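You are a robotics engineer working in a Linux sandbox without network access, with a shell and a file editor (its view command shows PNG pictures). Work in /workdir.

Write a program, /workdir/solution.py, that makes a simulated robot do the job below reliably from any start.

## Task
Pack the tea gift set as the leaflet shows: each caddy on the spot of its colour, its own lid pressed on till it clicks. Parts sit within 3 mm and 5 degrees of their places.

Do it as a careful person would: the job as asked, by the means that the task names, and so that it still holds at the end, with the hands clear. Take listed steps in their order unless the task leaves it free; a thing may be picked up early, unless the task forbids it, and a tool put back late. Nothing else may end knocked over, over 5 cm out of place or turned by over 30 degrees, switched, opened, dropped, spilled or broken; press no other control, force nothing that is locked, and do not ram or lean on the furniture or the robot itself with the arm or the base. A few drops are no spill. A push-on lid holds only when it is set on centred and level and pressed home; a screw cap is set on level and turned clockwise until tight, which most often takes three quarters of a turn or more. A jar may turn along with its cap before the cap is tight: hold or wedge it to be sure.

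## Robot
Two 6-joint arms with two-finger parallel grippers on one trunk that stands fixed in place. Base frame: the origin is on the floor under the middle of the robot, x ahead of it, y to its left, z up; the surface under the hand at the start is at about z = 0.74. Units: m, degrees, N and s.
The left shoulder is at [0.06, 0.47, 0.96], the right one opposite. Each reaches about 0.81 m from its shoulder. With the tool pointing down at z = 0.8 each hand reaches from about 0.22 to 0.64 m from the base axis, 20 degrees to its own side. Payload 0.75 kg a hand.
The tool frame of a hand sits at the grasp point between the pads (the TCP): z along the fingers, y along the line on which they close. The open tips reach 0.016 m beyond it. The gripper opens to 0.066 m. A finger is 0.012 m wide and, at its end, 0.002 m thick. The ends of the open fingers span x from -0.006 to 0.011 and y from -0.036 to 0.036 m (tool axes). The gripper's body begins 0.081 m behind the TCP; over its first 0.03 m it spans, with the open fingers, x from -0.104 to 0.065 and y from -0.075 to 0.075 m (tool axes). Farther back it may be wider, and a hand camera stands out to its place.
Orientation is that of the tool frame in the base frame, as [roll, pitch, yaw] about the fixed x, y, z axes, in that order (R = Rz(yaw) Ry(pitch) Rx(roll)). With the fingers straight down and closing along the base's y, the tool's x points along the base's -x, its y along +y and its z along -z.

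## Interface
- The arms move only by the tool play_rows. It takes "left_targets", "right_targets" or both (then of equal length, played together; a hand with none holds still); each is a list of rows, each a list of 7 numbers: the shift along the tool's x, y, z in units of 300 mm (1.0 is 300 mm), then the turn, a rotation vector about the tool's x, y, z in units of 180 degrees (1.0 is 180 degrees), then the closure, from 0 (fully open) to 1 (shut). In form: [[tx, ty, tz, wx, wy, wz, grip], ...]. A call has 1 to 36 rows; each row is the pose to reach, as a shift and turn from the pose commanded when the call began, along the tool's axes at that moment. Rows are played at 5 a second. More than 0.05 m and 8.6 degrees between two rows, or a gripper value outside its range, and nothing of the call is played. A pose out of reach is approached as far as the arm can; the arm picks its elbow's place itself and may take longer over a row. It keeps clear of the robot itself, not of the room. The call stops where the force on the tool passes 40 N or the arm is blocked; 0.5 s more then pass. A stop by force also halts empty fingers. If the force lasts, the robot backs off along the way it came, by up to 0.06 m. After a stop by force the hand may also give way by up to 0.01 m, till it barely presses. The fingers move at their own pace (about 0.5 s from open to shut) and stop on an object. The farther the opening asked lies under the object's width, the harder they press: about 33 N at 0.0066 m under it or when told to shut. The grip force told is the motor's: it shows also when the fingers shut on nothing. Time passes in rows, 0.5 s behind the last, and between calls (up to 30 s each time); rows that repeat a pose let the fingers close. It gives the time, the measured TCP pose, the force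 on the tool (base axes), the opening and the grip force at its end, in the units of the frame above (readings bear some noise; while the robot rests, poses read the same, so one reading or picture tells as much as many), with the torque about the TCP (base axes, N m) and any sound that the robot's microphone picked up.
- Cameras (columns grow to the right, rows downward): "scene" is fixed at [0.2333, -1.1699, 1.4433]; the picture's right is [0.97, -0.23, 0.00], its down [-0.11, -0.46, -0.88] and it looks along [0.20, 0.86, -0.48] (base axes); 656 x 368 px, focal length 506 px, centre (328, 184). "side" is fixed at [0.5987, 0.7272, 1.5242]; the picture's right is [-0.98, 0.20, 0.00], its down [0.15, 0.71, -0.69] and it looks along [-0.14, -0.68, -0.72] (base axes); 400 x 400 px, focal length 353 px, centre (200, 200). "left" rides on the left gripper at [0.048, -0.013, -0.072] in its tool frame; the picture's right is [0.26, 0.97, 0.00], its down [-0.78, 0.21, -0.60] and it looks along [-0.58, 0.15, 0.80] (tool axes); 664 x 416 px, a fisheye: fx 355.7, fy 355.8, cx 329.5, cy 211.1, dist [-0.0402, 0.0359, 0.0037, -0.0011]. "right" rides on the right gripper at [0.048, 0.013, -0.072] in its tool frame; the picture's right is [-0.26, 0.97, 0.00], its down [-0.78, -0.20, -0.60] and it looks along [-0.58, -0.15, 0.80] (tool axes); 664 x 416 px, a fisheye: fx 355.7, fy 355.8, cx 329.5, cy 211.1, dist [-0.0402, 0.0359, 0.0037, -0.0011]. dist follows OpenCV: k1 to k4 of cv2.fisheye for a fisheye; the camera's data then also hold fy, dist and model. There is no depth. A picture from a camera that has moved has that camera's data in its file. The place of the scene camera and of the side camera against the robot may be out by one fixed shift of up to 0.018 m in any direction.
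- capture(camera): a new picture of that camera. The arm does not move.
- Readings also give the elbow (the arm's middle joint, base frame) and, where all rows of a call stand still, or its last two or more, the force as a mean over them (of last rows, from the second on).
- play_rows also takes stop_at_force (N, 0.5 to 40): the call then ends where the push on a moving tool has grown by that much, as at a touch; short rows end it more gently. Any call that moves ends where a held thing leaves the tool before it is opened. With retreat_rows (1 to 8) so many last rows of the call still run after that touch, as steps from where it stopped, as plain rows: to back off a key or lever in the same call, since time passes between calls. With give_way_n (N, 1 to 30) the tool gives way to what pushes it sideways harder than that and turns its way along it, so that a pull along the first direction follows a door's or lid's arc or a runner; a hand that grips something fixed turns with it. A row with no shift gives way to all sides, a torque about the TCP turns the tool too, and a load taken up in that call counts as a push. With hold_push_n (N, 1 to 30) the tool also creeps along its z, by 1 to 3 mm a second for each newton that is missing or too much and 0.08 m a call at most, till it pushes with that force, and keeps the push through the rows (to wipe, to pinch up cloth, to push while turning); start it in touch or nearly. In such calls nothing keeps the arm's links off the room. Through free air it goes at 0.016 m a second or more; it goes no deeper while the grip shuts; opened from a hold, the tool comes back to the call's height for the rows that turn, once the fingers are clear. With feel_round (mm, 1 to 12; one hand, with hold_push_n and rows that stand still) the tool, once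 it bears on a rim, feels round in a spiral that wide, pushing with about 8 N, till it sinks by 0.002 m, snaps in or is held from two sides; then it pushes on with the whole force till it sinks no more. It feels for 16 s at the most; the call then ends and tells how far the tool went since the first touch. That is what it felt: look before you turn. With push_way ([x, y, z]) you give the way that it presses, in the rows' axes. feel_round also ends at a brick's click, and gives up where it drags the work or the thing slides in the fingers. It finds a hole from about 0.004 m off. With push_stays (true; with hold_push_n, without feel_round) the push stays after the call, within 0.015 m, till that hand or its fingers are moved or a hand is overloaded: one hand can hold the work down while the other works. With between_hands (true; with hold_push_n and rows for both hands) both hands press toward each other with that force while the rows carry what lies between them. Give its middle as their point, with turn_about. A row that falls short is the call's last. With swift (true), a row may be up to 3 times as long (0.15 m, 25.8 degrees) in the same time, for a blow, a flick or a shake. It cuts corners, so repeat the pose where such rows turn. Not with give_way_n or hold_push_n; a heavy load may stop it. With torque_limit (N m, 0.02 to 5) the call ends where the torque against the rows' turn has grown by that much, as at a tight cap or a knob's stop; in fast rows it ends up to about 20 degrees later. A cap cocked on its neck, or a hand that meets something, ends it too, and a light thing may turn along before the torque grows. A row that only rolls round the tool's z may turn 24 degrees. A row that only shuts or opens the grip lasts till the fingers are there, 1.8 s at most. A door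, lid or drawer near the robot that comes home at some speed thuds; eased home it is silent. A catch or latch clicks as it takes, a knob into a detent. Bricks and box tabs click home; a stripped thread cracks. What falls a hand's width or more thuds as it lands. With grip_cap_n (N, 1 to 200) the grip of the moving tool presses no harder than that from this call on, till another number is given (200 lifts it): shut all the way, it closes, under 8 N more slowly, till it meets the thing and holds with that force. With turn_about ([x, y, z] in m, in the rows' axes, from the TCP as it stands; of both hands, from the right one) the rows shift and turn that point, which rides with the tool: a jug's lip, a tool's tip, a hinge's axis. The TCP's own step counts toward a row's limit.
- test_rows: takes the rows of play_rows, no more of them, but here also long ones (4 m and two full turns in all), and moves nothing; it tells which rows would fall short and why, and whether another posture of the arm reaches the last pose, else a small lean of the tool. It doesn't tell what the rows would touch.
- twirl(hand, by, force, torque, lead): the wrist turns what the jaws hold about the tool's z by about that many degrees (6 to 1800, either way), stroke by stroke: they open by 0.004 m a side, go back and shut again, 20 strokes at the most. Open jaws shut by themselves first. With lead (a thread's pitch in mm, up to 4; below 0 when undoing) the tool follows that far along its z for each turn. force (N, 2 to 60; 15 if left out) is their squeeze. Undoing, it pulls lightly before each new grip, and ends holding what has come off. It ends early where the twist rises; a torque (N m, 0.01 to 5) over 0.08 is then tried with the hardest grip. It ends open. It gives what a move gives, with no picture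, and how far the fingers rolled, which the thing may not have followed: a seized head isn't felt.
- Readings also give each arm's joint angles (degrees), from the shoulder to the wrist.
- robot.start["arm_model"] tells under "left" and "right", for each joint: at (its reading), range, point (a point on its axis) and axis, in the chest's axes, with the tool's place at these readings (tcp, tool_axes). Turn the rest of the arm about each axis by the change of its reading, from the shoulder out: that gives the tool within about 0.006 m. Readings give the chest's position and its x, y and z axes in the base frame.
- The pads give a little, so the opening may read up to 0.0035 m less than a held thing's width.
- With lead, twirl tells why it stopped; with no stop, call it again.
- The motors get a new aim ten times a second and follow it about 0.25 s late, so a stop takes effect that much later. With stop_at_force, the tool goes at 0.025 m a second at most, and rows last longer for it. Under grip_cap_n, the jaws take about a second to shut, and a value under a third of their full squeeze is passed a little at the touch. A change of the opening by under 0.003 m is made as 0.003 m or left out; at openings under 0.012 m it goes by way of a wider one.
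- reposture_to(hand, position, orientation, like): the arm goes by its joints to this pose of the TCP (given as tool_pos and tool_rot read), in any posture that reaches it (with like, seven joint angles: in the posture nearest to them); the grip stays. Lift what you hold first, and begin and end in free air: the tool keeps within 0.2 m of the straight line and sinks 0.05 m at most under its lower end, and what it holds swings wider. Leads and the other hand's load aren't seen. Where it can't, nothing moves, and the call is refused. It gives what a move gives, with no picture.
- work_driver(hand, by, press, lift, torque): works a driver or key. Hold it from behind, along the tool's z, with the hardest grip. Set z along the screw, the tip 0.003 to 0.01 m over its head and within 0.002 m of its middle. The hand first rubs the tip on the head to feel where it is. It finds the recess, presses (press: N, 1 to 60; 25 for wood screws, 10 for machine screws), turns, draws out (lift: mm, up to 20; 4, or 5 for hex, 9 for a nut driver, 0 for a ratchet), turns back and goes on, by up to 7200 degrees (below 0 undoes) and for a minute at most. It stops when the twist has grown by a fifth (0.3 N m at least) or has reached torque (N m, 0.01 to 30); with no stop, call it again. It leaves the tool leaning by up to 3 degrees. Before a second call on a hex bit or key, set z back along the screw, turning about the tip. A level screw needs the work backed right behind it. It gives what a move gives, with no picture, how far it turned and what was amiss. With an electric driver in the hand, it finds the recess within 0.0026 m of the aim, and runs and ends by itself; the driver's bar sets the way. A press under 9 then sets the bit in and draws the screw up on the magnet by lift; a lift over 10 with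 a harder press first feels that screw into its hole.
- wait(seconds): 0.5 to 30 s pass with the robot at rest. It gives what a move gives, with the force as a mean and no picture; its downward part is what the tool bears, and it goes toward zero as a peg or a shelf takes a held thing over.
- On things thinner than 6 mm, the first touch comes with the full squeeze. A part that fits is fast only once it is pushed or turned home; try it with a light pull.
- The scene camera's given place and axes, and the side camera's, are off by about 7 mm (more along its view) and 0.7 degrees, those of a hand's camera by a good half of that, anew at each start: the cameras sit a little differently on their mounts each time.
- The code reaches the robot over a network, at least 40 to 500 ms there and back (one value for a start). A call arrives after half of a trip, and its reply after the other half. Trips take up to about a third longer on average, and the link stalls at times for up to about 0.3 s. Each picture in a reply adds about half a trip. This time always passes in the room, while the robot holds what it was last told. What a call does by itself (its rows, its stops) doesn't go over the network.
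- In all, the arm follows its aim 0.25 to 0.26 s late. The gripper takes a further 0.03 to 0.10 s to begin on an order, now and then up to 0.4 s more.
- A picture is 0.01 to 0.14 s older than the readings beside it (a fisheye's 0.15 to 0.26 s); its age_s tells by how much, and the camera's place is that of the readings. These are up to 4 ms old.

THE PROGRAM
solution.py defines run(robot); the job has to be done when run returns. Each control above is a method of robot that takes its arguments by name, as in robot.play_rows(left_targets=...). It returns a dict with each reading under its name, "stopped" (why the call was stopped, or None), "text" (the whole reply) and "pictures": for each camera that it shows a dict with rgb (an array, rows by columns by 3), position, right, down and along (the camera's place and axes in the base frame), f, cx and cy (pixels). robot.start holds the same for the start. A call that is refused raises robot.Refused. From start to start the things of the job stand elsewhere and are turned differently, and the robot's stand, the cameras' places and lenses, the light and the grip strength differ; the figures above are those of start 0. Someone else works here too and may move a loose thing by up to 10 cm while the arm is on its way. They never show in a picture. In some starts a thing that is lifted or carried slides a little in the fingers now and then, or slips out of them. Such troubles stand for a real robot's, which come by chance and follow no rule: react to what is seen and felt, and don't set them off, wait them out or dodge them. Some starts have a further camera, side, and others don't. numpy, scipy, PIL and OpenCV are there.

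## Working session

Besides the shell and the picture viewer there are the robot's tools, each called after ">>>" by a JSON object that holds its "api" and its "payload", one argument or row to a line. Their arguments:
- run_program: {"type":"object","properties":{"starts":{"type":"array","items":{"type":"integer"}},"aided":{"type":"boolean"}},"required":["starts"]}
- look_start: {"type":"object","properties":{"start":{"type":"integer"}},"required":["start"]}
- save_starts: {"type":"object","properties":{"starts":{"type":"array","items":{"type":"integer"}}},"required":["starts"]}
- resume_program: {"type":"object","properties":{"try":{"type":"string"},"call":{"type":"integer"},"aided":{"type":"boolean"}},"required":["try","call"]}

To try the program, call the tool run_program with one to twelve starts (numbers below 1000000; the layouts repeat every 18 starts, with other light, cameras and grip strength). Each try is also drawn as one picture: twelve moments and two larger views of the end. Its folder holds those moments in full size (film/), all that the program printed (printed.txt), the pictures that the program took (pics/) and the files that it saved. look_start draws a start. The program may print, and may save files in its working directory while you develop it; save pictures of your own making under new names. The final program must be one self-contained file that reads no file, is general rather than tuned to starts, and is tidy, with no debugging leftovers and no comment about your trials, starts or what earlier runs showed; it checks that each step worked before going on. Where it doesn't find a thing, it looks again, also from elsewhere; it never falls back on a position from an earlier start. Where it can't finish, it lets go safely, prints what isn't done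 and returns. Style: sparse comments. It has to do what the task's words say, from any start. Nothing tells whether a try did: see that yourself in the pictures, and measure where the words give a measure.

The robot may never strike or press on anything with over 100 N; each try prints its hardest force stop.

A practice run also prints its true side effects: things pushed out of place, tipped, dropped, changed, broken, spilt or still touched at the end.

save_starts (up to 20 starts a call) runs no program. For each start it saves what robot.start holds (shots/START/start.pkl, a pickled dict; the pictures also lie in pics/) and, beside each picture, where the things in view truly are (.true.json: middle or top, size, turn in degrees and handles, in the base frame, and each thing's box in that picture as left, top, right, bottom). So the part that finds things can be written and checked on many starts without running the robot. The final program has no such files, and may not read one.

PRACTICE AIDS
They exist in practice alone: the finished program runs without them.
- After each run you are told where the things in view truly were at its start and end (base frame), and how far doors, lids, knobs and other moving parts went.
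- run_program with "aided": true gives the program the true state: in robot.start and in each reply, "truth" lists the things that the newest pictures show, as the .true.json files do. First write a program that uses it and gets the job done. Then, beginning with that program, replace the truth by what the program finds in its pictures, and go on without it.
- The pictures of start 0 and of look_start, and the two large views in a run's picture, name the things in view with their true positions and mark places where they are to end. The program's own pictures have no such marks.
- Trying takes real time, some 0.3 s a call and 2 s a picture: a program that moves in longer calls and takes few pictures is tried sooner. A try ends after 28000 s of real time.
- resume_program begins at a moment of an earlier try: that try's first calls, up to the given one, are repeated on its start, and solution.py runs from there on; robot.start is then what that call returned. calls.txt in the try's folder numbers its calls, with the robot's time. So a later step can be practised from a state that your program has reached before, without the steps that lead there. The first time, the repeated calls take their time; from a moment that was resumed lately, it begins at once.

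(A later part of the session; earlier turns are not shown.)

```bash
cd /workdir && cat src/d_models.py src/e_arm.py
```

```text
# ---------------------------------------------------------------- the parts of the set

PITCH = 66
FLOOR = 8
ROW = 33


class Kind:
    """What a thing is: its family and colour, its shape in its own frame and its weight in newtons."""

    def __init__(self, family, shape, weight=0.0, colour=""):
        self.family, self.shape, self.weight, self.colour = family, shape, weight, colour
        self.name = f"{colour} {family}".strip()
        self.round = family in ("caddy", "lid", "cup")
        self.height = shape.high[2]


def finger_shape(sign):
    shape = Shape().prism([(-1.2, 0, 16.75), (8.8, 0, 16.75), (8.8, sign * 1.65, 16.75), (-1.2, sign * 1.65, 16.75)],
                          [(-15.8, sign * 4, -25), (17.3, sign * 4, -25), (17.3, sign * 19.5, -25),
                           (-15.8, sign * 19.5, -25)], "finger")
    near = [(-16.8, 3.5, -24), (17.8, 3.5, -24), (17.8, 20, -24), (-16.8, 20, -24)]
    far = [(-24, 3.5, -75), (31, 3.5, -75), (31, 25, -75), (-24, 25, -75)]
    shape.prism(np.multiply(near, [1, sign, 1]), np.multiply(far, [1, sign, 1]), "hidden", edges=False)
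    knuckle = [(20, -39), (26, -44), (30.5, -51), (31.5, -57), (28, -64), (20, -64)]
    return shape.prism([(x, sign * 3.5, z) for x, z in knuckle], [(x, sign * 25, z) for x, z in knuckle],
                       "hidden", edges=False).done(2)


def palm_shape():
    shape = Shape().box((-30, 30), (-75, 75), (-115, -78), "hidden").box((-32, 32), (-32, 32), (-230, -115), "hidden")
    camera = [(56, -66), (68, -82), (52, -94), (40, -78)]
    shape.prism([(x, -26, z) for x, z in camera], [(x, 26, z) for x, z in camera], "hidden")
    return shape.box((-104, -45), (-26, 26), (-160, -105), "hidden").done(12)


def tray_shape(colours):
    shape = Shape().box((-75.8, 75.8), (-141.9, 141.9), (0, 7.9), "red")
    shape.box((-66.2, 66.2), (-132.2, 132.2), (7.9, FLOOR), "cream")
    profile = [(66.2, 132.2, 7.9), (70.2, 136.3, 7.9), (70.2, 136.3, 36.6), (67.6, 133.7, 39.6), (66.2, 132.2, 39.6)]
    for s in (-1, 1):
        shape.prism([(s * x, -y, z) for x, y, z in profile], [(s * x, y, z) for x, y, z in profile], "gold")
        shape.prism([(-x, s * y, z) for x, y, z in profile], [(x, s * y, z) for x, y, z in profile], "gold")
        shape.box((-5.5, 5.5), (s * 127.7, s * 132.2), (FLOOR, 39.6), "hidden", edges=False)
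        for y in (-PITCH, 0, PITCH):
            shape.box((s * 61.7, s * 66.2), (y - 5.5, y + 5.5), (FLOOR, 39.6), "hidden", edges=False)
    for k, colour in enumerate(colours):
        shape.cone((FLOOR, FLOOR + 0.05), (22.5, 22.5), colour, at=(ROW, (1.5 - k) * PITCH), rims=(1,))
    return shape.done(6)


def divider_shape(length, notches, from_top):
    def plate(outline):
        shape.prism([(x, -1.5, z) for x, z in outline], [(x, 1.5, z) for x, z in outline], "red")

    shape, cuts = Shape(), [-length / 2, *(n + d for n in notches for d in (-2, 2)), length / 2]
    for a, b in zip(cuts[::2], cuts[1::2]):
        sides = []
        for x, inward in ((a, 1), (b, -1)):
            if x in (cuts[0], cuts[-1]):
                side = [(2.2, 0), (0, 3), (0, 31.7)]
            else:
                side = [(0, 0), (0, 26), (1.8, 31.7)] if from_top else [(1.8, 0), (0, 5.7), (0, 31.7)]
            sides += [(x + inward * back, z) for back, z in side[::inward]]
        plate(sides)
    for n in notches:
        low, high = (0, 15) if from_top else (16.5, 31.7)
        plate([(n - 2, low), (n + 2, low), (n + 2, high), (n - 2, high)])
    return shape.done(2)


def holder_shape(length):
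    xs = (-length / 2, length / 2)
    return Shape().box(xs, (2.7, 10), (0, 12), "holder").box(xs, (-10, -2.7), (0, 12), "holder").done(5)


def caddy_shape(colour, closed):
    shape = Shape().cone((0, 7), (23.8, 23.8), colour, rims=(0,)).cone((7, 38), (23.8, 23.8), colour + " side", rims=())
    if closed:
        return shape.cone((38, 60.5), (23.8, 23.8), colour, rims=(1,)).cone((60.5, 61.4), (23.8, 23.2), colour).done(3)
    shape.cone((38, 47.5), (23.8, 23.8), colour, rims=(1,)).cone((47.5, 55), (22, 22), "tin", rims=(0,))
    return shape.cone((55, 57.2), (22, 20.3), "tin", top="mouth", rims=(1,)).done(3)


def lid_shape(colour):
    return Shape().cone((0, 13), (23.8, 23.8), colour).cone((13, 13.9), (23.8, 23.2), colour, rims=(1,)).done(3)


def cup_shape():
    shape = Shape().cone((0, 3), (15.9, 16.5), "china").cone((3, 13.1), (16.5, 23.1), "china", rims=(1,))
    shape.cone((13.1, 37.4), (23.1, 24.4), "china", rims=(1,)).cone((37.4, 40.5), (24.4, 24.6), "stripe", rims=(1,))
    shape.cone((40.5, 46.8), (24.6, 25), "china", top="rim", rims=(1,))
    return shape.cone((46.8, 46.85), (22, 22), "bowl", rims=(1,)).done(3)


def cover_shape():
    shape = Shape().box((-140.1, 140.1), (-74.1, 74.1), (0, 69), "red")
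    for s in (-1, 1):
        shape.box((-127.3, 127.3), (s * 12, s * 61.2), (69, 69.05), "any")
    turn = (np.arange(8) + 0.5) * np.pi / 4
    u, v = 6.2 * np.cos(turn), 6.2 * np.sin(turn)
    rings = [np.column_stack([x + u * math.cos(tilt * DEG), v, z + u * math.sin(tilt * DEG)])
             for x, z, tilt in ((44.3, 69, 0), (44.3, 85.5, 0), (40, 96, 45), (29.5, 100.3, 90))]
    rings += [ring * [-1, 1, 1] for ring in rings[::-1]]
    for near, far in zip(rings, rings[1:]):
        shape.prism(near, far, "gold")
    return shape.done(6)


FINGERS = {sign: finger_shape(sign) for sign in (-1, 1)}
PALM = palm_shape()
FOREARM = Shape().cone((-50, 340), (50, 50), "hidden").done(12)
TABLE = Kind("table", Shape().box((-205, 500), (-580, 1200), (-39, -9), "table", edges=False).done(12))
LEAFLET = Kind("leaflet", Shape().prism([(205, -330, -9), (480, -330, -9), (480, -330, 450), (350, -330, 450)],
                                        [(205, 170, -9), (480, 170, -9), (480, 170, 450), (350, 170, 450)],
                                        "any", edges=False).done(12))
PLATFORM = Kind("platform", Shape().box((-200, 175), (-700, 700), (500, 840), "any", edges=False).done(12))
UNSEEN = Kind("unseen", Shape().box((250, 900), (-800, 800), (700, 860), "any", edges=False).done(12))
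MAT = Kind("mat", Shape().box((-180, 180), (-450, 450), (-9, 0), "table", "mat").done(12))
TRAY = Kind("tray", tray_shape(["spot"] * 4))
LONG = Kind("long divider", divider_shape(263, (-PITCH, 0, PITCH), True), 0.2)
SHORT = Kind("short divider", divider_shape(130.6, (0,), False), 0.1)
HOLDERS = {LONG: Kind("holder", holder_shape(160)), SHORT: Kind("holder", holder_shape(80))}
CADDIES = {colour: Kind("caddy", caddy_shape(colour, False), 0.6, colour) for colour in COLOURS}
CLOSED = {colour: Kind("caddy", caddy_shape(colour, True), 0.7, colour) for colour in COLOURS}
LIDS = {colour: Kind("lid", lid_shape(colour), 0.1, colour) for colour in COLOURS}
CUP = Kind("cup", cup_shape(), 0.5)
COVER = Kind("cover", cover_shape(), 1.5)

# ---------------------------------------------------------------- arms

LINKS = np.array([(0, 0, 0), (0.06, 0, 0.3), (0, 0, 0.3), (0, 0, 0), (0, 0, 0), (0, 0, 0.1997)])
AXES = (2, 1, 1, 2, 1, 2)
LIMITS = np.array([(-120, 120), (-60, 67), (20, 160), (-150, 150), (10, 120), (-166, 166)]) * DEG
SPAN = 0.598
STIFFNESS = np.array([45.0, 265.0, 300.0, 15.0, 100.0, 15.0])
LAG = np.array([[0.12, 2.2, 0.92, 0.2, 0.25, 0.18], [-0.12, 0.33, 0.08, -0.2, -0.25, -0.18]]) * DEG
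JITTER = np.array([0.05, 0.16, 0.1, 0.08, 0.12, 0.08]) * DEG
COMMAND_NOISE = np.array([0.6 * MM] * 3 + [0.1 * DEG] * 3)
RANDOM = np.random.default_rng(1)
OPEN = 0.066
PAD = np.array([4.3, 0, 12]) * MM


def chain(q):
    """Joint axes, points on them and the tool's pose, seen from the shoulder."""
    R, p, axes, points = np.eye(3), np.zeros(3), [], []
    for value, axis, link in zip(q, AXES, LINKS):
        axes.append(R[:, axis])
        points.append(p)
        R = R @ rot(value * np.eye(3)[axis])
        p = p + R @ link
    return np.array(axes), np.array(points), pose(p, R)


def jacobian(q, offset=(0, 0, 0)):
    axes, points, T = chain(q)
    return np.vstack([np.cross(axes, T[:3, 3] + offset - points).T, axes.T])


def scatter(q):
    """The covariance of where the joints come to rest for one and the same command."""
    back = np.linalg.pinv(jacobian(q), 1e-3) * COMMAND_NOISE
    return back @ back.T + np.diag(JITTER ** 2)


def solve(T):
    """Elbow-up joint angles for a tool pose seen from the shoulder, and the wrist's distance."""
    wrist = T[:3, 3] - LINKS[5, 2] * T[:3, 2]
    upper, fore, crank = norm(LINKS[1]), LINKS[2, 2], math.atan2(LINKS[1, 0], LINKS[1, 2])
    span, yaw = norm(wrist), math.atan2(wrist[1], wrist[0])
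    bend = math.acos(max(-1.0, min(1.0, (span ** 2 - upper ** 2 - fore ** 2) / (2 * upper * fore))))
    pitch = math.atan2(norm(wrist[:2]), wrist[2]) - math.atan2(fore * math.sin(bend), upper + fore * math.cos(bend))
    M = (rot([0, 0, yaw]) @ rot([0, pitch + bend, 0])).T @ T[:3, :3]
    return np.array([yaw, pitch - crank, bend + crank, math.atan2(M[1, 2], M[0, 2]),
                     math.acos(max(-1.0, min(1.0, M[2, 2]))), math.atan2(M[2, 1], -M[2, 0])]), span


def tool(azimuth, lean, roll=0.0):
    """Fingers pointing down, then leaned toward the azimuth; the camera is on the lower side."""
    return rot_z(azimuth) @ rot_y(-lean) @ np.diag([-1.0, 1.0, -1.0]) @ rot_z(roll)


def closure(opening):
    return float(np.clip((OPEN - opening) / OPEN, 0, 1))


def eased(count):
    u = np.arange(1, count + 1) / count
    return u - 0.6 * np.sin(2 * np.pi * u) / (2 * np.pi)


class Arm:
    """One arm: its calibration, its hand, and motion that makes up for joint friction and sag."""

    def __init__(self, robot, side):
        self.robot, self.side = robot, side
        self.sign = sign = 1 if side == "left" else -1
        self.shoulder = np.array([0.06, 0.47 * sign, 0.96])
        right, along = unit([0.256 * sign, 0.9667, 0.0004]), unit([-0.5766, 0.1528 * sign, 0.8026])
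        down = unit(np.cross(along, right))
        self.mount = pose([0.0482, -0.0128 * sign, -0.0716], np.column_stack([np.cross(down, along), down, along]))
        self.camera = self.mount.copy()
        self.offsets, self.base, self.flange = np.zeros(6), pose(self.shoulder), pose()
        self.lag = LAG.copy()
        self.held, self.grip, self.gain, self.sounds = None, 0.0, np.ones(3), ""
        self.low, self.span, self.bias = False, OPEN, np.zeros(3)
        self.read(robot.start)
        self.command, self.synced = chain(self.q - self.trail(self.q))[2], False

    def read(self, reply):
        R = Rotation.from_euler("xyz", reply[self.side + "_tool_rot"], degrees=True).as_matrix()
        self.width, self.force = reply[self.side + "_width"], np.array(reply[self.side + "_ft_force"])
        self.reply = reply
        self.place(pose(reply[self.side + "_tool_pos"] + self.bias, R))

    def refine(self, reading):
        """Takes the finer reading that comes with a picture."""
        self.bias += 0.15 * np.clip(reading[:3, 3] - self.shoulder - chain(self.q)[2][:3, 3], -MM, MM)
        self.place(reading)

    def place(self, reading):
        self.q = solve(shifted(reading, -self.shoulder))[0]
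        self.hand = Frame(self.true(self.q))
        if self.held:
            self.held.parent = self.hand

    def fingers(self):
        return [Frame(pose([0, sign * self.width / 2, 0]), self.hand, FINGERS[sign]) for sign in (-1, 1)]

    def body(self):
        elbow, wrist = apply(self.base, chain(self.q)[1][2:4])
        return [*self.fingers(), Frame(pose(), self.hand, PALM), Frame(pose(elbow, swing(UP, wrist - elbow)), None, FOREARM)]

    def holds(self):
        """Whether the fingers still stand on what they gripped."""
        return self.width > self.span - min(0.6 * self.span, 6 * MM) and self.reply[self.side + "_finger_force"] > 3

    def clicked(self):
        return "snap" in self.sounds or "click" in self.sounds

    def true(self, q):
        return self.base @ chain(q + self.offsets)[2] @ self.flange

    def joints(self, T, margin=0.0):
        """Readings at which the hand truly is at T, or None where it can't be."""
        q, span = solve(inv(self.base) @ T @ inv(self.flange))
        q = q - self.offsets
        if span > SPAN - margin or np.any(q < LIMITS[:, 0]) or np.any(q > LIMITS[:, 1]):
            return None
        return q

    def sensitivity(self, q):
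        """How the true hand pose changes with the joint offsets, the base and the flange."""
        T = self.true(q)
        return np.hstack([np.kron(np.eye(2), self.base[:3, :3]) @ jacobian(q + self.offsets),
                          carrying(T[:3, 3] - self.base[:3, 3]), np.kron(np.eye(2), T[:3, :3])])

    def correct(self, step):
        self.offsets = self.offsets + step[:6]
        self.base, self.flange = nudged(self.base, step[6:12]), nudged(self.flange, step[12:])

    def sync(self):
        """Makes the commanded pose known again."""
        T = chain(self.q - self.trail(self.q))[2]
        turn = Rotation.from_matrix(T[:3, :3]).as_euler("xyz", degrees=True)
        with contextlib.suppress(self.robot.Refused):
            self.read(self.robot.reposture_to(hand=self.side, position=(T[:3, 3] + self.shoulder).tolist(),
                                              orientation=turn.tolist()))
            self.command, self.synced = T, True

    def play(self, aims):
        """Commands a sequence of joint angles; tells whether all of it was played."""
        poses, last = [], solve(self.command)[0]
        for aim in aims:
            step = gap(chain(aim)[2], chain(last)[2])
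            count = math.ceil(max(norm(step[:3]) / 0.04, norm(step[3:]) / (7 * DEG), 0.5))
            poses += [chain(last + (aim - last) * (k + 1) / count)[2] for k in range(count)]
            last = aim
        for first in range(0, len(poses), 36):
            batch = poses[first:first + 36]
            steps = [inv(self.command) @ T for T in batch]
            rows = [[*map(float, S[:3, 3] / 0.3), *map(float, rotvec(S[:3, :3]) / np.pi), self.grip] for S in steps]
            try:
                self.read(self.robot.play_rows(**{self.side + "_targets": rows}))
            except self.robot.Refused:
                return False
            self.command = batch[-1]
            self.sounds += str(self.reply.get("heard", ""))
            if self.reply["stopped"]:
                self.command, self.synced = chain(self.q - self.trail(self.q))[2], False
                return False
        return True

    def yielding(self, q, force, point):
        """How far the joints give when the tool presses with a force at a point of its frame."""
        return jacobian(q, chain(q)[2][:3, :3] @ point)[:3].T @ force / STIFFNESS

    def trail(self, q, way=np.zeros(6)):
        """How far the joints stay off their command after moving the given way."""
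        lag = self.lag.mean(0) + way * (self.lag[1] - self.lag[0]) / 2
        lag[1] *= max(0.5, norm(chain(q)[1][3, :2]) / 0.52)
        if self.held:
            lag += self.yielding(q, -self.held.kind.weight * UP, self.held.T[:3, 3])
        return lag

    def relearn(self, aim, way):
        """Refines the friction of the joints that have just moved through free air."""
        moved = np.flatnonzero(way)
        miss, doubt = (self.q - aim - self.trail(self.q, way))[moved], np.diag(JITTER[moved] ** 2) / 2
        step = doubt @ np.linalg.solve(scatter(self.q)[np.ix_(moved, moved)] + doubt, np.clip(miss, -DEG, DEG))
        self.lag[:, moved] += step * (0.7 + 0.3 * np.outer([-1, 1], way[moved]))
        self.lag = np.clip(self.lag, LAG - 0.8 * DEG, LAG + 0.8 * DEG)

    def follow(self, path, free=True, hold=2):
        """Leads the joints along a path, each commanded ahead by its friction."""
        at, way, aims = self.q.copy(), np.zeros(6), []
        for q in path:
            moves = np.abs(q - at) > 0.05 * DEG
            way, at = np.where(moves, np.sign(q - at), way), np.where(moves, q, at)
            aims.append(q - self.trail(q, way))
        done = self.play(aims + aims[-1:] * hold)
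        if done and free:
            self.relearn(aims[-1], way)
        return done

    def line(self, start, end, step):
        """Joint angles along the straight way between two poses, or None where it leaves the reach."""
        way = gap(end, start)
        count = math.ceil(max(norm(way[:3]) / step, norm(way[3:]) / (5 * DEG), 0.5))
        path = [self.joints(nudged(start, way * u), -0.004) for u in eased(count)]
        return None if any(q is None for q in path) else path

    def move(self, T, step=0.02, **options):
        path = self.line(self.true(self.q), T, step)
        return path is not None and self.follow(path, **options)

    def marks(self):
        """The points of the hand's frame that have to be exact: the fingertips, or the foot of what they hold."""
        if not self.held:
            return PAD[None]
        ends = [0] if self.held.kind.round else [-1, 1]
        return apply(self.held.T, np.outer(ends, [self.held.shape.high[0], 0, 0]))

    def miss(self, T):
        """How far the marks are from where they would be at T: across and up."""
        off = apply(self.hand.T, self.marks()) - apply(T, self.marks())
        return np.linalg.norm(off[:, :2], axis=1).max(), off[:, 2].mean()

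    def nudge(self, T, upward):
        """One short row, aimed so that friction and noise most likely leave the marks at T; upward weighs their height."""
        start, goal = self.q, self.joints(T, -0.004)
        if goal is None:
            return False
        weights = np.vstack([*(jacobian(goal, T[:3, :3] @ mark)[:3] * [[1], [1], [upward]] for mark in self.marks()),
                             0.04 * jacobian(goal)[3:]]) / MM
        noise = RANDOM.multivariate_normal(np.zeros(6), scatter(goal), 64)
        low, high = self.trail(goal, np.ones(6)), self.trail(goal, -np.ones(6))
        aim = goal - self.trail(goal, np.clip((goal - start) / (0.3 * DEG), -1, 1))
        width = np.abs(high - low) / 3 + 0.1 * DEG
        for _ in range(6):
            aims = aim + width * RANDOM.normal(size=(100, 6))
            pulls = aims[:, None] + np.vstack([noise, -noise])
            errors = np.square((np.clip(start, pulls + low, pulls + high) - goal) @ weights.T).sum(2)
            best = aims[np.argsort((errors / (errors + 1.5)).mean(1))[:14]]
            aim, width = best.mean(0), 1.2 * best.std(0)
        done = self.play([aim] * 3)
        if done:
            self.relearn(aim, np.sign(self.q - start) * (np.abs(self.q - start) > 0.2 * DEG))
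        return done

    def settle(self, T, across, up):
        """Goes straight to T and corrects what is left over, till the marks are within so much across and up."""
        for _ in range(12):
            miss, turn = self.miss(T), norm(gap(self.hand.T, T)[3:]) / DEG
            if miss[0] < across and abs(miss[1]) < up and turn < 1.5:
                break
            if not (self.nudge(T, min(1, across / up)) if norm(miss) < 8 * MM else self.move(T, 0.012)):
                return False
        return True

    def press(self, T, force, point):
        """Goes straight to T and bears down there with a force, at a point of the tool's frame."""
        path = self.line(self.true(self.q), T, 0.005)
        if path is None:
            return False
        give, rows = self.yielding(path[-1], -force * UP, point), math.ceil(force / 3)
        return self.follow(path + [path[-1] + give * (k + 1) / rows for k in range(rows)], free=False, hold=3)

    def rest(self):
        """Takes the load off the tool where it stands."""
        return self.follow([self.q], free=False)

    def jaws(self, opening):
        self.grip = closure(opening)
        return self.play([self.q - self.trail(self.q)] * 3)
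```

```bash
cd /workdir && cat src/f_world.py src/g_search.py
```

```text
# ---------------------------------------------------------------- what is known about the room

ARM_PRIOR = np.diag(np.square([*np.multiply([0.7, 0.5, 0.5, 2.5, 2.5, 2.5], DEG), 9 * MM, 4 * MM, 3 * MM,
                               *[0.25 * DEG] * 3, *[1.0 * MM] * 3, *[0.5 * DEG] * 3]))
ARM_DRIFT = np.diag(np.square([*np.multiply([0.02, 0.02, 0.03, 0.06, 0.06, 0.06], DEG), *[0.12 * MM] * 3, *[0] * 9]))


class Thing(Frame):
    def __init__(self, kind, T, parent=None):
        super().__init__(T, parent, kind.shape)
        self.kind, self.origin = kind, T
        self.packed = self.lost = self.strayed = False
        self.expected = self.matched = self.doubts = 0

    @property
    def centre(self):
        return apply(self.world, self.shape.middle)

    @property
    def share(self):
        """How much of its outline the last picture bore out."""
        return self.matched / (self.expected + 5)

    def correct(self, step):
        self.T = nudged(self.T, step)


def camera_pose(picture):
    u, _, v = np.linalg.svd(np.column_stack([picture["right"], picture["down"], picture["along"]]))
    return pose(picture["position"], u @ v)


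class World:
    """The things and the arms' calibrations, under one covariance that every picture narrows."""

    def __init__(self, robot):
        self.robot, self.things, self.slots, self.cov = robot, [], {}, np.zeros((0, 0))
        self.tray = self.mat = None
        self.surroundings = [Thing(PLATFORM, pose())]
        self.arms = [Arm(robot, "left"), Arm(robot, "right")]
        for arm in self.arms:
            self.reset(arm, ARM_PRIOR)

    def reset(self, owner, cov):
        if owner not in self.slots:
            self.slots[owner] = slice(len(self.cov), len(self.cov) + len(cov))
            self.cov = np.pad(self.cov, (0, len(cov)))
        slot = self.slots[owner]
        self.cov[slot], self.cov[:, slot] = 0, 0
        self.cov[slot, slot] = cov

    def loosen(self, owner, cov):
        self.cov[self.slots[owner], self.slots[owner]] += cov

    def jolt(self, across):
        """The tray may have been pushed by so many millimetres, and what is packed in it by a little more."""
        G = np.zeros((len(self.cov), 6))
        for thing in self.things:
            if thing is self.tray or thing.packed:
                G[self.slots[thing]] = carrying(thing.T[:3, 3] - self.tray.T[:3, 3])
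                self.loosen(thing, thing.kind.round * spread(0.4, 0.4, 0, 0, 0, 0))
        self.cov += G @ spread(across, across, 0, 0, 0, across / 3) @ G.T

    def add(self, kind, T, cov, beside=None):
        """A new thing; one placed beside another shares that one's doubt."""
        thing = Thing(kind, T)
        self.things.append(thing)
        self.reset(thing, 0 * cov)
        if beside:
            self.cov[self.slots[thing]] = self.cov[self.slots[beside]]
            self.cov[:, self.slots[thing]] = self.cov[:, self.slots[beside]]
        self.loosen(thing, cov)
        return thing

    def all(self, family):
        return [thing for thing in self.things if thing.kind.family == family]

    def standing(self, *but):
        """Everything that is known to be somewhere and isn't in a hand."""
        held = [arm.held for arm in self.arms]
        return [thing for thing in self.surroundings + self.things if not (thing.lost or thing in held or thing in but)]

    def scene(self, view):
        bodies = [thing for thing in self.surroundings + self.things if not thing.lost] + self.other(view.arm).body()
        return [body for body in bodies if view.shows(body)]

    def other(self, arm):
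        return self.arms[1 - self.arms.index(arm)]

    def view(self, arm, picture=None):
        """A picture from the hand, with the hand where its calibration puts it."""
        picture = picture or self.robot.capture(camera=arm.side)["pictures"][arm.side]
        arm.refine(camera_pose(picture) @ inv(arm.mount))
        view = View(picture, Frame(arm.camera, arm.hand), arm.fingers(), arm.gain)
        view.arm, view.q = arm, arm.q
        self.balance(view)
        return view

    def balance(self, view):
        """Scales the picture's colours till the large surfaces show their usual ones."""
        pixels = view.grid(14).reshape(-1, 2)
        seen = view.sample(pixels)
        if self.mat:
            material = view.cast(view.rays(pixels), self.scene(view))[1]
            plain = np.isin(material, [MATERIAL[name] for name in ("mat", "cream", "table")])
            plain &= misfit(tones(seen), material) < 25
        else:
            material, tone = np.full(len(seen), MATERIAL["mat"]), tones(seen)
            plain = (np.abs(tone[:, 1:]).max(1) < 0.2) & (seen.mean(1) > 55) & (view.rays(pixels)[:, 2] < -0.6)
        if plain.sum() > 25:
            view.gain = view.arm.gain = view.gain * np.median(USUAL[material[plain]] / np.maximum(seen[plain], 1), 0)

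    def fit_camera(self, view):
        """Places the camera on the hand by the outline of the fingers."""
        fits = []
        for shift in [(0, 0, 0), *itertools.product((-4 * MM, 4 * MM), repeat=3)]:
            view.frame.T = shifted(view.arm.mount, shift)
            edges, _ = fit([view], [], dict.fromkeys(view.fingers, 40), [view.frame], spread(4, 4, 4, 0.35, 0.35, 0.35))
            fits.append((sum(edge.matched(1) for edge in edges) - norm(shift), view.frame.T))
        view.frame.T = view.arm.camera = max(fits, key=lambda f: f[0])[1]

    def absorb(self, H, before, after, change):
        """Spreads what was learnt about the quantities H over everything that is tied to them."""
        gain = self.cov @ H.T @ np.linalg.inv(before)
        cov = self.cov - gain @ (before - after) @ gain.T
        self.cov = (cov + cov.T) / 2
        for owner, slot in self.slots.items():
            owner.correct(gain[slot] @ change)

    def anchor(self, view, thing, seen):
        """Takes in that the view shows the thing roughly at a given pose."""
        hand, H = view.frame.parent, np.zeros((6, len(self.cov)))
        H[:, self.slots[view.arm]] = -carrying(seen[:3, 3] - hand.T[:3, 3]) @ view.arm.sensitivity(view.q)
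        H[:, self.slots[thing]] = np.eye(6)
        self.absorb(H, H @ self.cov @ H.T + spread(4, 4, 4, 1, 1, 1), 0, gap(seen, thing.T))
        hand.T = view.arm.true(view.q)

    def level(self, thing, z):
        """Takes in that the thing stands flat at a height."""
        H = np.zeros((3, len(self.cov)))
        H[:, self.slots[thing]] = np.eye(6)[2:5]
        change = np.array([z - thing.T[2, 3], *rotvec(swing(thing.T[:3, 2], UP))[:2]])
        self.absorb(H, H @ self.cov @ H.T + spread(0, 0, 0.2, 0.2, 0.2, 0)[2:5, 2:5], 0, change)

    def learn(self, view):
        """Fits the hand and everything known to the view; things that don't match it are left out."""
        arm, hand = view.arm, view.frame.parent
        hand.T = arm.true(view.q)
        scene = self.scene(view)
        self.loosen(arm, ARM_DRIFT)
        for thing in self.things:
            thing.expected = thing.matched = 0
        # A divider is edge-on to the camera of the hand that holds it.
        things = [thing for thing in scene if thing in self.slots and not (thing is arm.held and thing.kind in HOLDERS)]
        while things:
            free = [hand, *things]
            start = [frame.T for frame in free]
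            H = np.zeros((6 * len(free), len(self.cov)))
            H[:6, self.slots[arm]] = arm.sensitivity(view.q)
            for k, thing in enumerate(things, 1):
                H[6 * k:6 * k + 6, self.slots[thing]] = np.eye(6)
            before = H @ self.cov @ H.T
            before[:6, :6] += spread(0.15, 0.15, 0.15, 0.03, 0.03, 0.03) + 0.002 * np.diag(np.diag(before)[:6])
            reaches = {thing: self.doubt(view, thing, before, k) for k, thing in enumerate(things, 1)}
            view.edges, after = fit([view], scene, reaches, free, before)
            for edge in view.edges:
                edge.body.expected, edge.body.matched = edge.expected, edge.matched()
            change = np.concatenate([gap(frame.T, T) for frame, T in zip(free, start)])
            for frame, T in zip(free, start):
                frame.T = T
            good = [thing for thing in things if thing.matched >= 0.3 * thing.expected or not thing.matched]
            if len(good) == len(things):
                self.absorb(H, before, after, change)
                break
            things = good
        hand.T = arm.true(view.q)
        return view

    @staticmethod
    def doubt(view, thing, cov, k):
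        """How many pixels off the thing's edges may be."""
        centre, G = thing.centre, np.zeros((6, len(cov)))
        G[:, 6 * k:6 * k + 6] = np.eye(6)
        if thing is not view.arm.held:
            G[:, :6] = -carrying(centre - view.frame.parent.T[:3, 3])
        variance, size = np.diag(G @ cov @ G.T), min(thing.shape.radius, 0.15)
        error = math.sqrt(variance[:3].sum() + variance[3:].sum() * size ** 2 / 2)
        return float(np.clip(2 * error * view.focal[0] / max(norm(centre - view.eye) - size / 2, 0.09), 4, 40))

    def look(self, arm):
        return self.learn(self.view(arm))


# ---------------------------------------------------------------- finding things

ROOM = np.array([(0.26, -0.68), (0.84, 0.62)])


def lattice(low, high, step):
    return np.stack(np.meshgrid(*(np.arange(a, b, step) for a, b in zip(low, high))), -1).reshape(-1, 2)


def overhang(mat, places):
    """How far places lie outside the mat, and the outward direction."""
    local = (places - mat.T[:2, 3]) @ mat.T[:2, :2]
    outside = (local - np.clip(local, MAT.shape.low[:2], MAT.shape.high[:2])) @ mat.T[:2, :2].T
    return np.linalg.norm(outside, axis=-1), unit(outside)


def level_poses(places, yaws, z=MAT_Z):
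    poses = np.repeat([pose(R=rot_z(yaw)) for yaw in yaws], len(places), 0)
    poses[:, :2, 3], poses[:, 2, 3] = np.tile(places, (len(yaws), 1)), z
    return poses


def over_tray(tray, places):
    return np.all(np.abs((places - tray.T[:2, 3]) @ tray.T[:2, :2]) < [0.068, 0.134], -1)


def ground(world, places):
    """The height of the table, the mat or the tray's floor."""
    return np.where(overhang(world.mat, places)[0] > 0, TABLE_Z, MAT_Z + FLOOR * MM * over_tray(world.tray, places))


def standing_poses(kind, world, places):
    """Round things on their foot: level, or leaning over the mat's edge."""
    out, direction = overhang(world.mat, places)
    foot = kind.shape.cones[0, 4]
    leaning = (out > 0) & (out < foot)
    tilt = leaning * np.arcsin((MAT_Z - TABLE_Z) / (foot + out))
    poses = level_poses(places, [0], np.where(leaning, MAT_Z - out * np.tan(tilt), ground(world, places)))
    poses[:, :3, :3] = Rotation.from_rotvec(np.cross(UP, np.pad(direction, ((0, 0), (0, 1)))) * tilt[:, None]).as_matrix()
    return poses


def lying_poses(kind, world, places):
    lying = pose(R=rot_y(87 if kind is CUP else 90))
    yaws = range(0, 360, 20)
    return level_poses(places, yaws, np.tile(ground(world, places), len(yaws)) + 23.7 * MM) @ lying @ pose(-kind.shape.middle)


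def tilt_of(T):
    return angle(T[:3, 2], UP)


def aligned(kind, target, T):
    """The pose that looks the same as target and is nearest to T."""
    if kind.round:
        return pose(target[:3, 3], swing(T[:3, 2], target[:3, 2]) @ T[:3, :3])
    return target if target[:3, 0] @ T[:3, 0] > 0 else target @ pose(R=rot_z(180))


def upturned(kind, T):
    return T @ pose(kind.shape.middle, rot_x(180)) @ pose(-kind.shape.middle)


def rest_spread(world, kind, T, across):
    """How uncertain a resting pose is; a thing that stands on flat ground can only be off along it."""
    edge = overhang(world.mat, T[:2, 3] + 0.018 * DIRECTIONS[44:56, :2])[0] if kind.round else np.zeros(1)
    if edge.max() > 0 and edge.min() < 0.013 and tilt_of(T) < 45:
        return spread(across, across, 2.5, 7, 7, 1)
    if tilt_of(T) > 2.5 or (kind is not TRAY and T[2, 3] > ground(world, T[:2, 3]) + 2.5 * MM):
        return spread(across, across, 3, *[8 if kind.round else 4] * 3)
    return spread(across, across, 0.15, 0.1, 0.1, 1 if kind.round else across)


def candidates(world, kind, low, high):
    """Sets of poses in which the kind may rest within a rectangle, the likelier set first."""
    if kind is TRAY or kind is COVER:
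        yield level_poses(lattice(low, high, 0.014), range(0, 360 if kind is TRAY else 180, 8))
    elif not kind.round:
        places = lattice(low, high, 0.005)
        yield level_poses(places[overhang(world.mat, places)[0] == 0], range(0, 180, 10))
    else:
        yield standing_poses(kind, world, lattice(low, high, 0.005))
        if kind.family != "lid":
            yield lying_poses(kind, world, lattice(low, high, 0.009))


def tumbled_poses(kind, views, low, high):
    """Poses of any tilt and height that the views bear out, bred in niches so that they stay varied; the best first."""
    count, shape = int(5e5 * np.prod(high - low)), kind.shape
    middles, turns = RANDOM.uniform((*low, TABLE_Z), (*high, MAT_Z + 0.08), (count, 3)), Rotation.random(count, RANDOM)
    for step in (12, 8, 6, 4, 3, 2, 0):
        poses = np.tile(np.eye(4), (len(middles), 1, 1))
        poses[:, :3, :3], poses[:, :3, 3] = turns.as_matrix(), middles - turns.apply(shape.middle)
        lowest = (poses[:, 2, :3] @ shape.skin(1).T).min(1) + poses[:, 2, 3]
        order = np.argsort(np.where(lowest > TABLE_Z - 4 * MM, -agreement(views, shape, poses, 1 + step // 3), 1))[:5000]
        niches = np.column_stack([np.round(middles[order] / 0.04), (poses[order, :3, 2] @ DIRECTIONS[::3].T).argmax(1)])
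        best = order[np.sort(np.unique(niches, axis=0, return_index=True)[1])[:120]]
        steps = RANDOM.normal(size=(len(best) * 50, 6)) * np.tile(np.linspace(0, step, 50), len(best))[:, None]
        middles = middles[best.repeat(50)] + steps[:, :3] * MM
        turns = Rotation.from_rotvec(steps[:, 3:] * 2 * DEG) * turns[best.repeat(50)]
    return poses[best]


def sharpen(views, kind, T):
    """The best-fitting level pose in the close neighbourhood of T."""
    for step in (3 * MM, 1.2 * MM):
        near = level_poses(lattice((-2 * step,) * 2, (2.1 * step,) * 2, step) * [2, 1], np.arange(-3, 4) * step * 500, 0)
        T = T @ near[agreement(views, kind.shape, T @ near).argmax()]
    return T


def taken(points, others):
    """Which points lie within other things."""
    inside = np.zeros(len(points), bool)
    for other in others:
        if other.kind not in (TABLE, MAT, TRAY, *HOLDERS.values()):
            inside |= other.shape.distance(apply(inv(other.world), points)) < 6 * MM
    return inside


def settle_in(world, kind, views, T):
    """Fits the kind to the views from near T; gives the share of its edges that they show, and the pose."""
    thing = Thing(kind, T if kind.round else sharpen(views, kind, T))
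    showing = [view for view in views if view.shows(thing) and norm(view.eye - thing.centre) < 0.5]
    reach = min(22, 3 + 1.8 / min([norm(view.eye - thing.centre) for view in showing], default=1))
    scene = [thing, *world.standing()]
    if kind is TRAY:
        # The tray is sought before the camera's tilt and height are known.
        edges, _ = fit(showing, [thing], {thing: 30}, [thing], spread(15, 15, 20, 5, 5, 5))
    else:
        edges, _ = fit(showing, scene, {thing: reach}, [thing], rest_spread(world, kind, thing.T, 4))
    if kind.round and tilt_of(thing.T) < 45 and overhang(world.mat, thing.T[:2, 3])[0] > 0:
        thing.T = standing_poses(kind, world, thing.T[None, :2, 3])[0]
        edges, _ = fit(showing, scene, {thing: 5}, [thing], spread(2, 2, 1, 3, 3, 1))
    return sum(edge.matched(1.8) for edge in edges) / (sum(edge.expected for edge in edges) + 15), thing.T


def likeliest(kind, views, T):
    """The kind's colour variant that the views bear out best at T."""
    variants = next((kinds.values() for kinds in (CADDIES, CLOSED, LIDS) if kind in kinds.values()), [kind])
    return max(variants, key=lambda variant: agreement(views, variant.shape, T[None])[0])


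def sightings(world, kind, views, count, low, high, tumbled=False):
    """Up to count poses within a rectangle at which both colours and edges show a thing of the kind, the best first."""
    found = []

    def try_out(T, handicap=0.0):
        share, T = settle_in(world, kind, views, T)
        if likeliest(kind, views, T) is kind:
            found.append((share + agreement(views, kind.shape, T[None])[0] - handicap, share, T))

    def enough(least):
        return sum(share > least for _, share, _ in found) >= count

    def vacant(poses):
        return poses[~taken(poses[:, :3, :3] @ kind.shape.middle + poses[:, :3, 3], world.standing())]

    for poses in map(vacant, candidates(world, kind, low, high)):
        if len(poses) > 5000:
            poses = poses[np.argsort(-agreement(views, kind.shape, poses, 6))[:4000]]
        middles, scores = poses[:, :3, :3] @ kind.shape.middle + poses[:, :3, 3], agreement(views, kind.shape, poses)
        for _ in range(2 * count + 2):
            if np.any(scores > 0.005) and not enough(0.8):
                best = scores.argmax()
                scores[np.linalg.norm(middles - middles[best], axis=1) < 0.03] = -1
                try_out(poses[best])
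        if enough(0.72):
            break
    if tumbled and not enough(0.8):
        for T in vacant(tumbled_poses(kind, views, low, high))[:12]:
            try_out(T, 0.08)
    if tumbled and found and kind in HOLDERS:
        for shift, turned in itertools.product((0, -0.02, 0.02), (True, False)):
            T = max(found, key=lambda f: f[0])[2] @ pose([shift, 0, 0])
            try_out(upturned(kind, T) if turned else T, 0.08)
    best = []
    for _, share, T in sorted(found, key=lambda f: -f[0]):
        apart = all(norm(apply(T, kind.shape.middle) - apply(other, kind.shape.middle)) > 0.03 for other in best)
        if apart and share > (0.3 if kind in HOLDERS else 0.7 if world.tray is None else 0.45):
            best.append(T)
    return best[:count]
```

```bash
cd /workdir && cat src/h_plan.py
```

```text
# ---------------------------------------------------------------- grips and ways

TIP = np.array([(-1.2, 0, 16.75), (8.8, 0, 16.75)]) * MM
SPARE = 16 * MM
PALM_SKIN = PALM.skin(0.018)
FINGER_SKINS = {sign: shape.skin(0.006) for sign, shape in FINGERS.items()}


class Grip:
    """The hand's pose in a thing's frame, the thing's width there, and how much the grip is disliked."""

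    def __init__(self, R, point, width, cost, by_tips=True, frame=pose()):
        T = pose(np.multiply(point, MM) - R @ PAD, R)
        if by_tips:
            T[2, 3] += point[2] * MM - apply(T, TIP)[:, 2].min()
        self.T, self.width, self.cost = frame @ T, width * MM, cost
        self.from_above, self.by_edges = tilt_of(self.T) > 120, abs(self.T[2, 1]) > 0.99


def grips_for(kind, tumbled=False):
    def dislike(lean):
        return (lean / 50) ** 2 + 0.3 * (lean < 0)

    leans = (0, 10, 20, 28, 35, 41, 47, 53, -15, -30, -45)
    if kind is COVER:
        return [Grip(rot_x(across) @ tool(0, along), (0, 0, 98.5), 12, dislike(along) + (across / 35) ** 2, False)
                for along in (0, 15, 28, 40, 50, -20, -35) for across in (0, 15, -15, 28, -28, 38, -38)]
    if not kind.round:
        offsets = (33, -33, -50, -84, -100, -110, 100) if kind is LONG else (26, -26, -38, -48)
        grips = [Grip(tool(0, lean), (x, 0, z), 3, dislike(lean) + abs(x) / 100 + (z - 19) / 4)
                 for lean in leans for x in offsets for z in (19, 23)[:1 + (lean > 40)]]
        flat = pose(kind.shape.middle, rot_x(90))
        return grips + [Grip(tool(0, lean), (x, 0, 3.5), 31.7, 1 + 3 * dislike(lean) + abs(x) / 200, frame=flat)
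                        for lean in (0, 15, 28, 40, -20) for x in ((40, 95, -40, -95) if kind is LONG else (42, -42))
                        if tumbled]
    width, lid = 2000 * kind.shape.high[0] - (kind is CUP), kind.family == "lid"
    grips = [Grip(tool(0, lean), (0, 0, 3 if lid else 34), width, dislike(lean)) for lean in leans]
    if kind.family == "caddy":
        grips += [Grip(tool(0, lean), (0, 0, 40), width, dislike(lean) + 0.7) for lean in (28, 35, 41, 47)]
    if tumbled:
        grips += [Grip(tool(0, lean), (0, 0, 7 if lid else 25), width, 1, False)
                  for lean in (70, 90, 110, 130, -70, -90, -110, -130)]
        upended = pose(kind.height * UP, rot_x(180))
        grips += [Grip(tool(0, lean), (0, 0, 3 if lid else 18), width, 1.5, frame=upended) for lean in (0, 20, 35, 47)]
    return grips


def hand_skin(opening):
    """Points on the hand, and the room that each should keep."""
    points = np.vstack([PALM_SKIN, *(skin + [0, sign * opening / 2, 0] for sign, skin in FINGER_SKINS.items())])
    return points, 1 * MM + 0.045 * (TIP[0, 2] - points[:, 2])


class Obstacles:
    def __init__(self, bodies):
        self.bodies = [(inv(body.world), body.shape) for body in bodies]

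    def slack(self, T, points, margins):
        """The least room beyond their margins that points carried at T keep, up to 2 cm."""
        points, least = apply(T, points), 0.02
        low, high = points.min(0), points.max(0)
        for back, shape in self.bodies:
            centre, extent = apply(back, (low + high) / 2), np.abs(back[:3, :3]) @ (high - low) / 2 + 0.03
            if np.all(centre + extent > shape.low) and np.all(centre - extent < shape.high):
                local = apply(back, points)
                near = np.all((local > shape.low - 0.03) & (local < shape.high + 0.03), 1)
                if near.any():
                    least = min(least, (shape.distance(local[near]) - margins[near]).min())
        return least


def awkwardness(q):
    """Grows near the wrist's singularity, the ends of the joints' ranges and the end of the reach."""
    over = np.maximum([(26 - q[4] / DEG) / 14, (abs(q[5]) / DEG - 125) / 40, (abs(q[3]) / DEG - 100) / 40,
                       (42 - q[2] / DEG) / 14, (q[2] / DEG - 135) / 20, (q[1] / DEG - 58) / 9], 0)
    return np.square(over).sum() + 0.25 * (q[3] / (90 * DEG)) ** 2 + 0.05 * abs(q[5])


def backed(T, distance):
    return T @ pose([0, 0, -distance])


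def reachable(arm, T):
    """T, drawn toward the shoulder as far as the reach asks."""
    wrist = backed(T, LINKS[5, 2])[:3, 3] - arm.base[:3, 3]
    return shifted(T, -unit(wrist * [1, 1, 0]) * 1.1 * max(0.0, norm(wrist) - SPAN + 0.005))


def opening_for(width, spare=SPARE):
    return min(OPEN, width + spare)


def stance(arm, kind, T, hold, opening, rise, obstacles, grace=0.0):
    """The cost and pose of the best way to have the hand at hold on the kind at T, with room to come and go."""
    options = []
    for yaw in range(0, 360, 15 if kind.round else 180):
        hand = T @ pose(R=rot_z(yaw)) @ hold
        if hand[2, 2] < -0.3 and norm(backed(hand, LINKS[5, 2])[:3, 3] - arm.base[:3, 3]) < SPAN:
            joints = [arm.joints(hand, 0.003 - grace), arm.joints(shifted(hand, rise * UP), 0.002 - grace),
                      arm.joints(reachable(arm, backed(hand, 0.06)))]
            if all(q is not None for q in joints):
                options.append((sum(map(awkwardness, joints)) / 3, hand))
    best, skin = (np.inf, None), hand_skin(opening)
    for cost, hand in sorted(options, key=lambda option: option[0]):
        if cost >= best[0]:
            break
        room = obstacles.slack(hand, *skin)
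        for later in (backed(hand, 0.02), backed(hand, 0.045), shifted(hand, 0.025 * UP)):
            room = room if room < -grace else min(room, obstacles.slack(later, *skin))
        ample = 1.5 * MM if kind.family == "lid" else 4 * MM
        cost += np.square(max(0.0, 1 - room / ample))
        if room >= -grace and cost < best[0]:
            best = cost, hand
    return best


def smooth(u):
    u = np.clip(u, 0, 1)
    return u * u * (3 - 2 * u)


def paced(path, step):
    """The joint path cut into rows that start and end gently."""
    path = np.array(path)
    places = np.array([chain(q)[2][:3, 3] for q in path])
    effort = np.maximum(np.linalg.norm(np.diff(places, axis=0), axis=1) / step,
                        (np.abs(np.diff(path, axis=0)) / [1, 1, 1, 1.3, 1.3, 1.5]).max(1) / (150 * step * DEG))
    total = np.concatenate([[0], np.cumsum(effort + 1e-6)])
    marks = eased(math.ceil(total[-1]) + 1) * total[-1]
    return list(np.column_stack([np.interp(marks, total, column) for column in path.T]))


def arcs(arm, start, end, steady):
    """Joint paths from start to end, the flattest first; on steady ones the hand tips no more than it has to."""
    first, last = arm.true(start), arm.true(end)
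    change = last[:3, :3] @ first[:3, :3].T
    tipping = swing(change.T @ UP, UP)
    twist = heading((change @ tipping.T)[:, 0])
    u = np.linspace(0, 1, 41)[1:]
    for lift, tuck in ((0, 0), (4, 0), (9, 0), (15, 0), (23, 0), (33, 0), (45, 0), (25, 20), (40, 30), (55, 45)):
        progress = smooth((u - 0.15) / 0.7) if lift else u
        path = start + np.outer(progress, end - start)
        path[:, 1] -= lift * DEG * smooth(u / 0.3) * smooth((1 - u) / 0.3)
        path[:, 2] += tuck * DEG * smooth(u / 0.4) * smooth((1 - u) / 0.4)
        if not steady:
            if np.all((path > LIMITS[:, 0]) & (path < LIMITS[:, 1])) or not lift:
                yield list(path)
            continue
        for turn in (twist, twist - math.copysign(360, twist)):
            level = []
            for q, share in zip(path, progress):
                R = rot_z(share * turn) @ rot(share * rotvec(tipping)) @ first[:3, :3]
                level.append(arm.joints(backed(pose(backed(arm.true(q), LINKS[5, 2])[:3, 3], R), -LINKS[5, 2]), -0.004))
            if all(q is not None for q in level) and np.abs(np.diff(level, axis=0)).max() < 35 * DEG:
                yield level


def paths(arm, T):
    """Joint paths to T: plain arcs first, then arcs with a straight rise before and a straight descent after."""
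    here = arm.true(arm.q)
    for steady, rises in itertools.product((True, False) if arm.held else (False,),
                                           ((0, 0), (0.04, 0), (0, 0.04), (0.04, 0.04), (0.09, 0.09))):
        out, back = (arm.line(H, reachable(arm, shifted(H, rise * UP)), 0.012) for H, rise in zip((here, T), rises))
        if out and back:
            for arc in arcs(arm, out[-1], back[-1], steady):
                yield [*out, *arc, *back[::-1], arm.joints(T)]


def way_to(arm, T, obstacles):
    """Joint rows that take the hand and its load to T through free air, or None."""
    if arm.joints(T) is None:
        return None
    points, margins = hand_skin(arm.width)
    if arm.held:
        load = apply(arm.held.T, arm.held.shape.skin(0.015))
        points, margins = np.vstack([points, load]), np.concatenate([margins, np.full(len(load), 2 * MM)])
    ends = [(H[:3, 3], obstacles.slack(H, points, margins) - 3 * MM, apply(H, points)[:, 2].min() - 3 * MM)
            for H in (arm.true(arm.q), T)]
    for path in paths(arm, T):
        for q in path[::2] + path[1::2]:
            H = arm.true(q)
            need = min(0.014, *(room + 0.15 * norm(H[:2, 3] - at[:2]) for at, room, _ in ends))
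            floor = min(MAT_Z + 0.075, *(low + max(0.0, norm(H[:2, 3] - at[:2]) - 0.025) for at, _, low in ends))
            if apply(H, points)[:, 2].min() < floor or obstacles.slack(H, points, margins) < need:
                break
        else:
            return paced([arm.q, *path], 0.025 if arm.held else 0.035)
    return None


def viewpoint(arm, target, distance, turn=0, lean=0, roll=0, floor=0.14):
    """A pose from which the hand's camera sees the target, with the hand at least floor above the mat."""
    for extra in range(0, 60, 5):
        R = tool(heading(target - arm.shoulder) + turn, lean + extra, roll)
        T = pose(target - distance * R @ rot_y(-24) @ UP - R @ arm.mount[:3, 3], R)
        T[2, 3] += max(0.0, MAT_Z + floor - apply(T, hand_skin(OPEN)[0])[:, 2].min())
        if arm.joints(T, 0.004) is not None:
            return T
    return None


# One pick and place; onward lists the grips in which the other hand is to take the thing over.
Hop = collections.namedtuple("Hop", "cost arm grip hand opening target final onward")


def rise_for(kind, packed):
    """How far a thing goes straight up from, or down to, its place."""
    if kind is COVER:
        return 0.072 if packed else 0.03
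    return 0.042 if packed and kind.family != "lid" else 0.03


def free_places(world, thing):
    """Level places on the mat with room around them for a round thing."""
    places = apply(world.mat.T, np.pad(lattice((-0.15, -0.42), (0.151, 0.421), 0.025), ((0, 0), (0, 1))))
    room = np.full(len(places), 0.06)
    for other in world.standing(thing):
        if other.kind not in (TABLE, MAT):
            for height in (0.006, 0.03):
                room = np.minimum(room, other.shape.distance(apply(inv(other.world), places + height * UP)))
    return places[room > 0.036], room[room > 0.036]


def resting_places(world, thing, arm):
    """Poses in which the thing can stand for now, those handiest for the arm first."""
    if not thing.kind.round:
        return [thing.holder.T if thing.kind in HOLDERS else thing.origin]
    places = free_places(world, thing)[0]
    return [pose(place) for place in places[np.argsort(np.abs(np.linalg.norm(places - arm.shoulder, axis=1) - 0.47))]]


def meetings(world, giver, thing, hold, width, grips):
    """Ways for the other hand to take a thing over in free air: its pose, the grip and that hand's hold; the best first."""
    taker, obstacles = world.other(giver), Obstacles(world.standing(thing))
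    fingers = [Frame(hold @ pose([0, sign * opening_for(width) / 2, 0]), None, FINGERS[sign]) for sign in (-1, 1)]
    hand = Obstacles([Frame(hold, None, PALM), *fingers])
    holds = [(grip, pose(R=rot_z(yaw)) @ grip.T) for grip in grips for yaw in range(0, 360, 30 if thing.kind.round else 180)]
    holds = [(grip, H) for grip, H in holds
             if all(hand.slack(backed(H, back), *hand_skin(opening_for(grip.width))) > 6 * MM for back in (0, 0.04))]
    options, load = [], thing.shape.skin(0.03)
    for turn, lean, roll, *place in RANDOM.uniform((-70, 0, -180, 0.38, -0.08, 0.87), (70, 80, 180, 0.5, 0.08, 0.97), (2500, 6)):
        T = pose(place, tool(heading(place - giver.shoulder) + turn, lean, roll)) @ inv(hold)
        given = giver.joints(T @ hold, 0.01)
        for k in RANDOM.permutation(len(holds))[:0 if given is None else 12]:
            grip, H = holds[k]
            taken_at = [taker.joints(backed(T @ H, back), 0.01) for back in (0, 0.07)]
            if all(q is not None for q in taken_at):
                apart = giver.sign * (backed(T @ hold, 0.2) - backed(T @ H, 0.2))[1, 3]
                options.append((sum(map(awkwardness, [given, *taken_at])) + grip.cost + 8 * place[2] - 4 * apart, T, grip, H))
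    for _, T, grip, H in sorted(options, key=lambda option: option[0]):
        rooms = [obstacles.slack(T, load, np.zeros(len(load))), *(obstacles.slack(T @ at, *hand_skin(OPEN)) for at in (hold, H))]
        if min(rooms) > 0.018:
            yield T, grip, H


class Routes:
    """The ways in which a thing can get to a goal; spare is the room between it and the fingers that come for it."""

    def __init__(self, world, thing, goal, whim=0.0, spare=SPARE):
        self.world, self.thing, self.goal, self.spare = world, thing, goal, spare
        self.obstacles, self.tumbled = Obstacles(world.standing(thing)), tilt_of(thing.T) > 45
        self.keys = list(itertools.product(world.arms, grips_for(thing.kind, self.tumbled)))
        self.dislike = {key: key[1].cost + RANDOM.uniform(0, whim) for key in self.keys}
        self.there = self.rated(goal, self.keys, True)
        self.here = self.rated(thing.T, self.keys, over_tray(world.tray, thing.centre[:2]), spare)

    def rated(self, T, keys, packed=False, spare=SPARE):
        """The cost and the hand's pose for each arm and grip that works on the thing at T, the best first."""
        kind = self.thing.kind
        rating = {(arm, grip): stance(arm, kind, T, grip.T, opening_for(grip.width, spare), rise_for(kind, packed),
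                                      self.obstacles) for arm, grip in keys}
        return dict(sorted(((key, value) for key, value in rating.items() if value[1] is not None),
                           key=lambda item: item[1][0] + self.dislike[item[0]]))

    def hop(self, key, cost, target, onward=()):
        arm, grip = key
        return Hop(cost + self.here[key][0], arm, grip, self.here[key][1], opening_for(grip.width, self.spare),
                   target, target is self.goal, onward)

    def best(self):
        """The first hop of the best way, or None."""
        is_round = self.thing.kind.round
        hops = [self.hop(key, cost + self.dislike[key], self.goal) for key, (cost, _) in self.there.items()
                if key in self.here and not (is_round and self.tumbled)]
        if is_round and self.here and self.there and all(hop.cost >= 1.6 for hop in hops):
            hops += self.relays(bool(hops))
        return min(hops, key=lambda hop: hop.cost, default=None) or next(self.handovers(), None)

    def relays(self, optional):
        """Hops to places where a better grip can be had."""
        here, there, thing = self.here, self.there, self.thing
        places, room = free_places(self.world, thing)
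        strain = sum(np.maximum(np.linalg.norm(places - next(iter(keys))[0].shoulder, axis=1) - 0.58, 0) ** 2
                     for keys in (here, there))
        righting = [key for key in here if key[1].from_above]
        hops, tried = [], []
        for place in places[np.argsort(20 * strain - 10 * room + 0.3 * np.linalg.norm(places - thing.centre, axis=1))]:
            if len(tried) >= (5 if optional or hops else 14) or (thing.kind.family == "lid" and not righting):
                break
            if any(norm(place - other) < 0.04 for other in tried):
                continue
            tried.append(place)
            if righting:
                targets, firsts, seconds = [pose(place)], righting[:6], list(there)[:3]
            else:
                targets = lying_poses(thing.kind, self.world, place[None, :2])[::3]
                firsts, seconds = list(here)[:3], [key for key in self.keys if 115 < tilt_of(key[1].T) < 140]
            for target in targets:
                put, taken_up = self.rated(target, firsts), self.rated(target, seconds)
                later = [cost + self.dislike[key] + there.get(key, [0])[0] for key, (cost, _) in taken_up.items()]
                hops += [self.hop(key, cost + 0.5 * self.dislike[key] + min(later) + 1.5, target)
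                         for key, (cost, _) in put.items() if later]
        return hops

    def handovers(self):
        """Hops in which the other hand takes the thing over, to the goal or else to a resting place."""
        for final, (giver, grip) in itertools.product((True, False), list(self.here)[:6]):
            taker = self.world.other(giver)
            keys = [key for key in self.keys if key[0] is taker and key[1].from_above]
            for target in [self.goal] if final else resting_places(self.world, self.thing, taker)[:3]:
                onward = [key[1] for key in self.rated(target, keys, final)]
                if next(meetings(self.world, giver, self.thing, grip.T, grip.width, onward), None):
                    yield self.hop((giver, grip), 0, target, onward)
```

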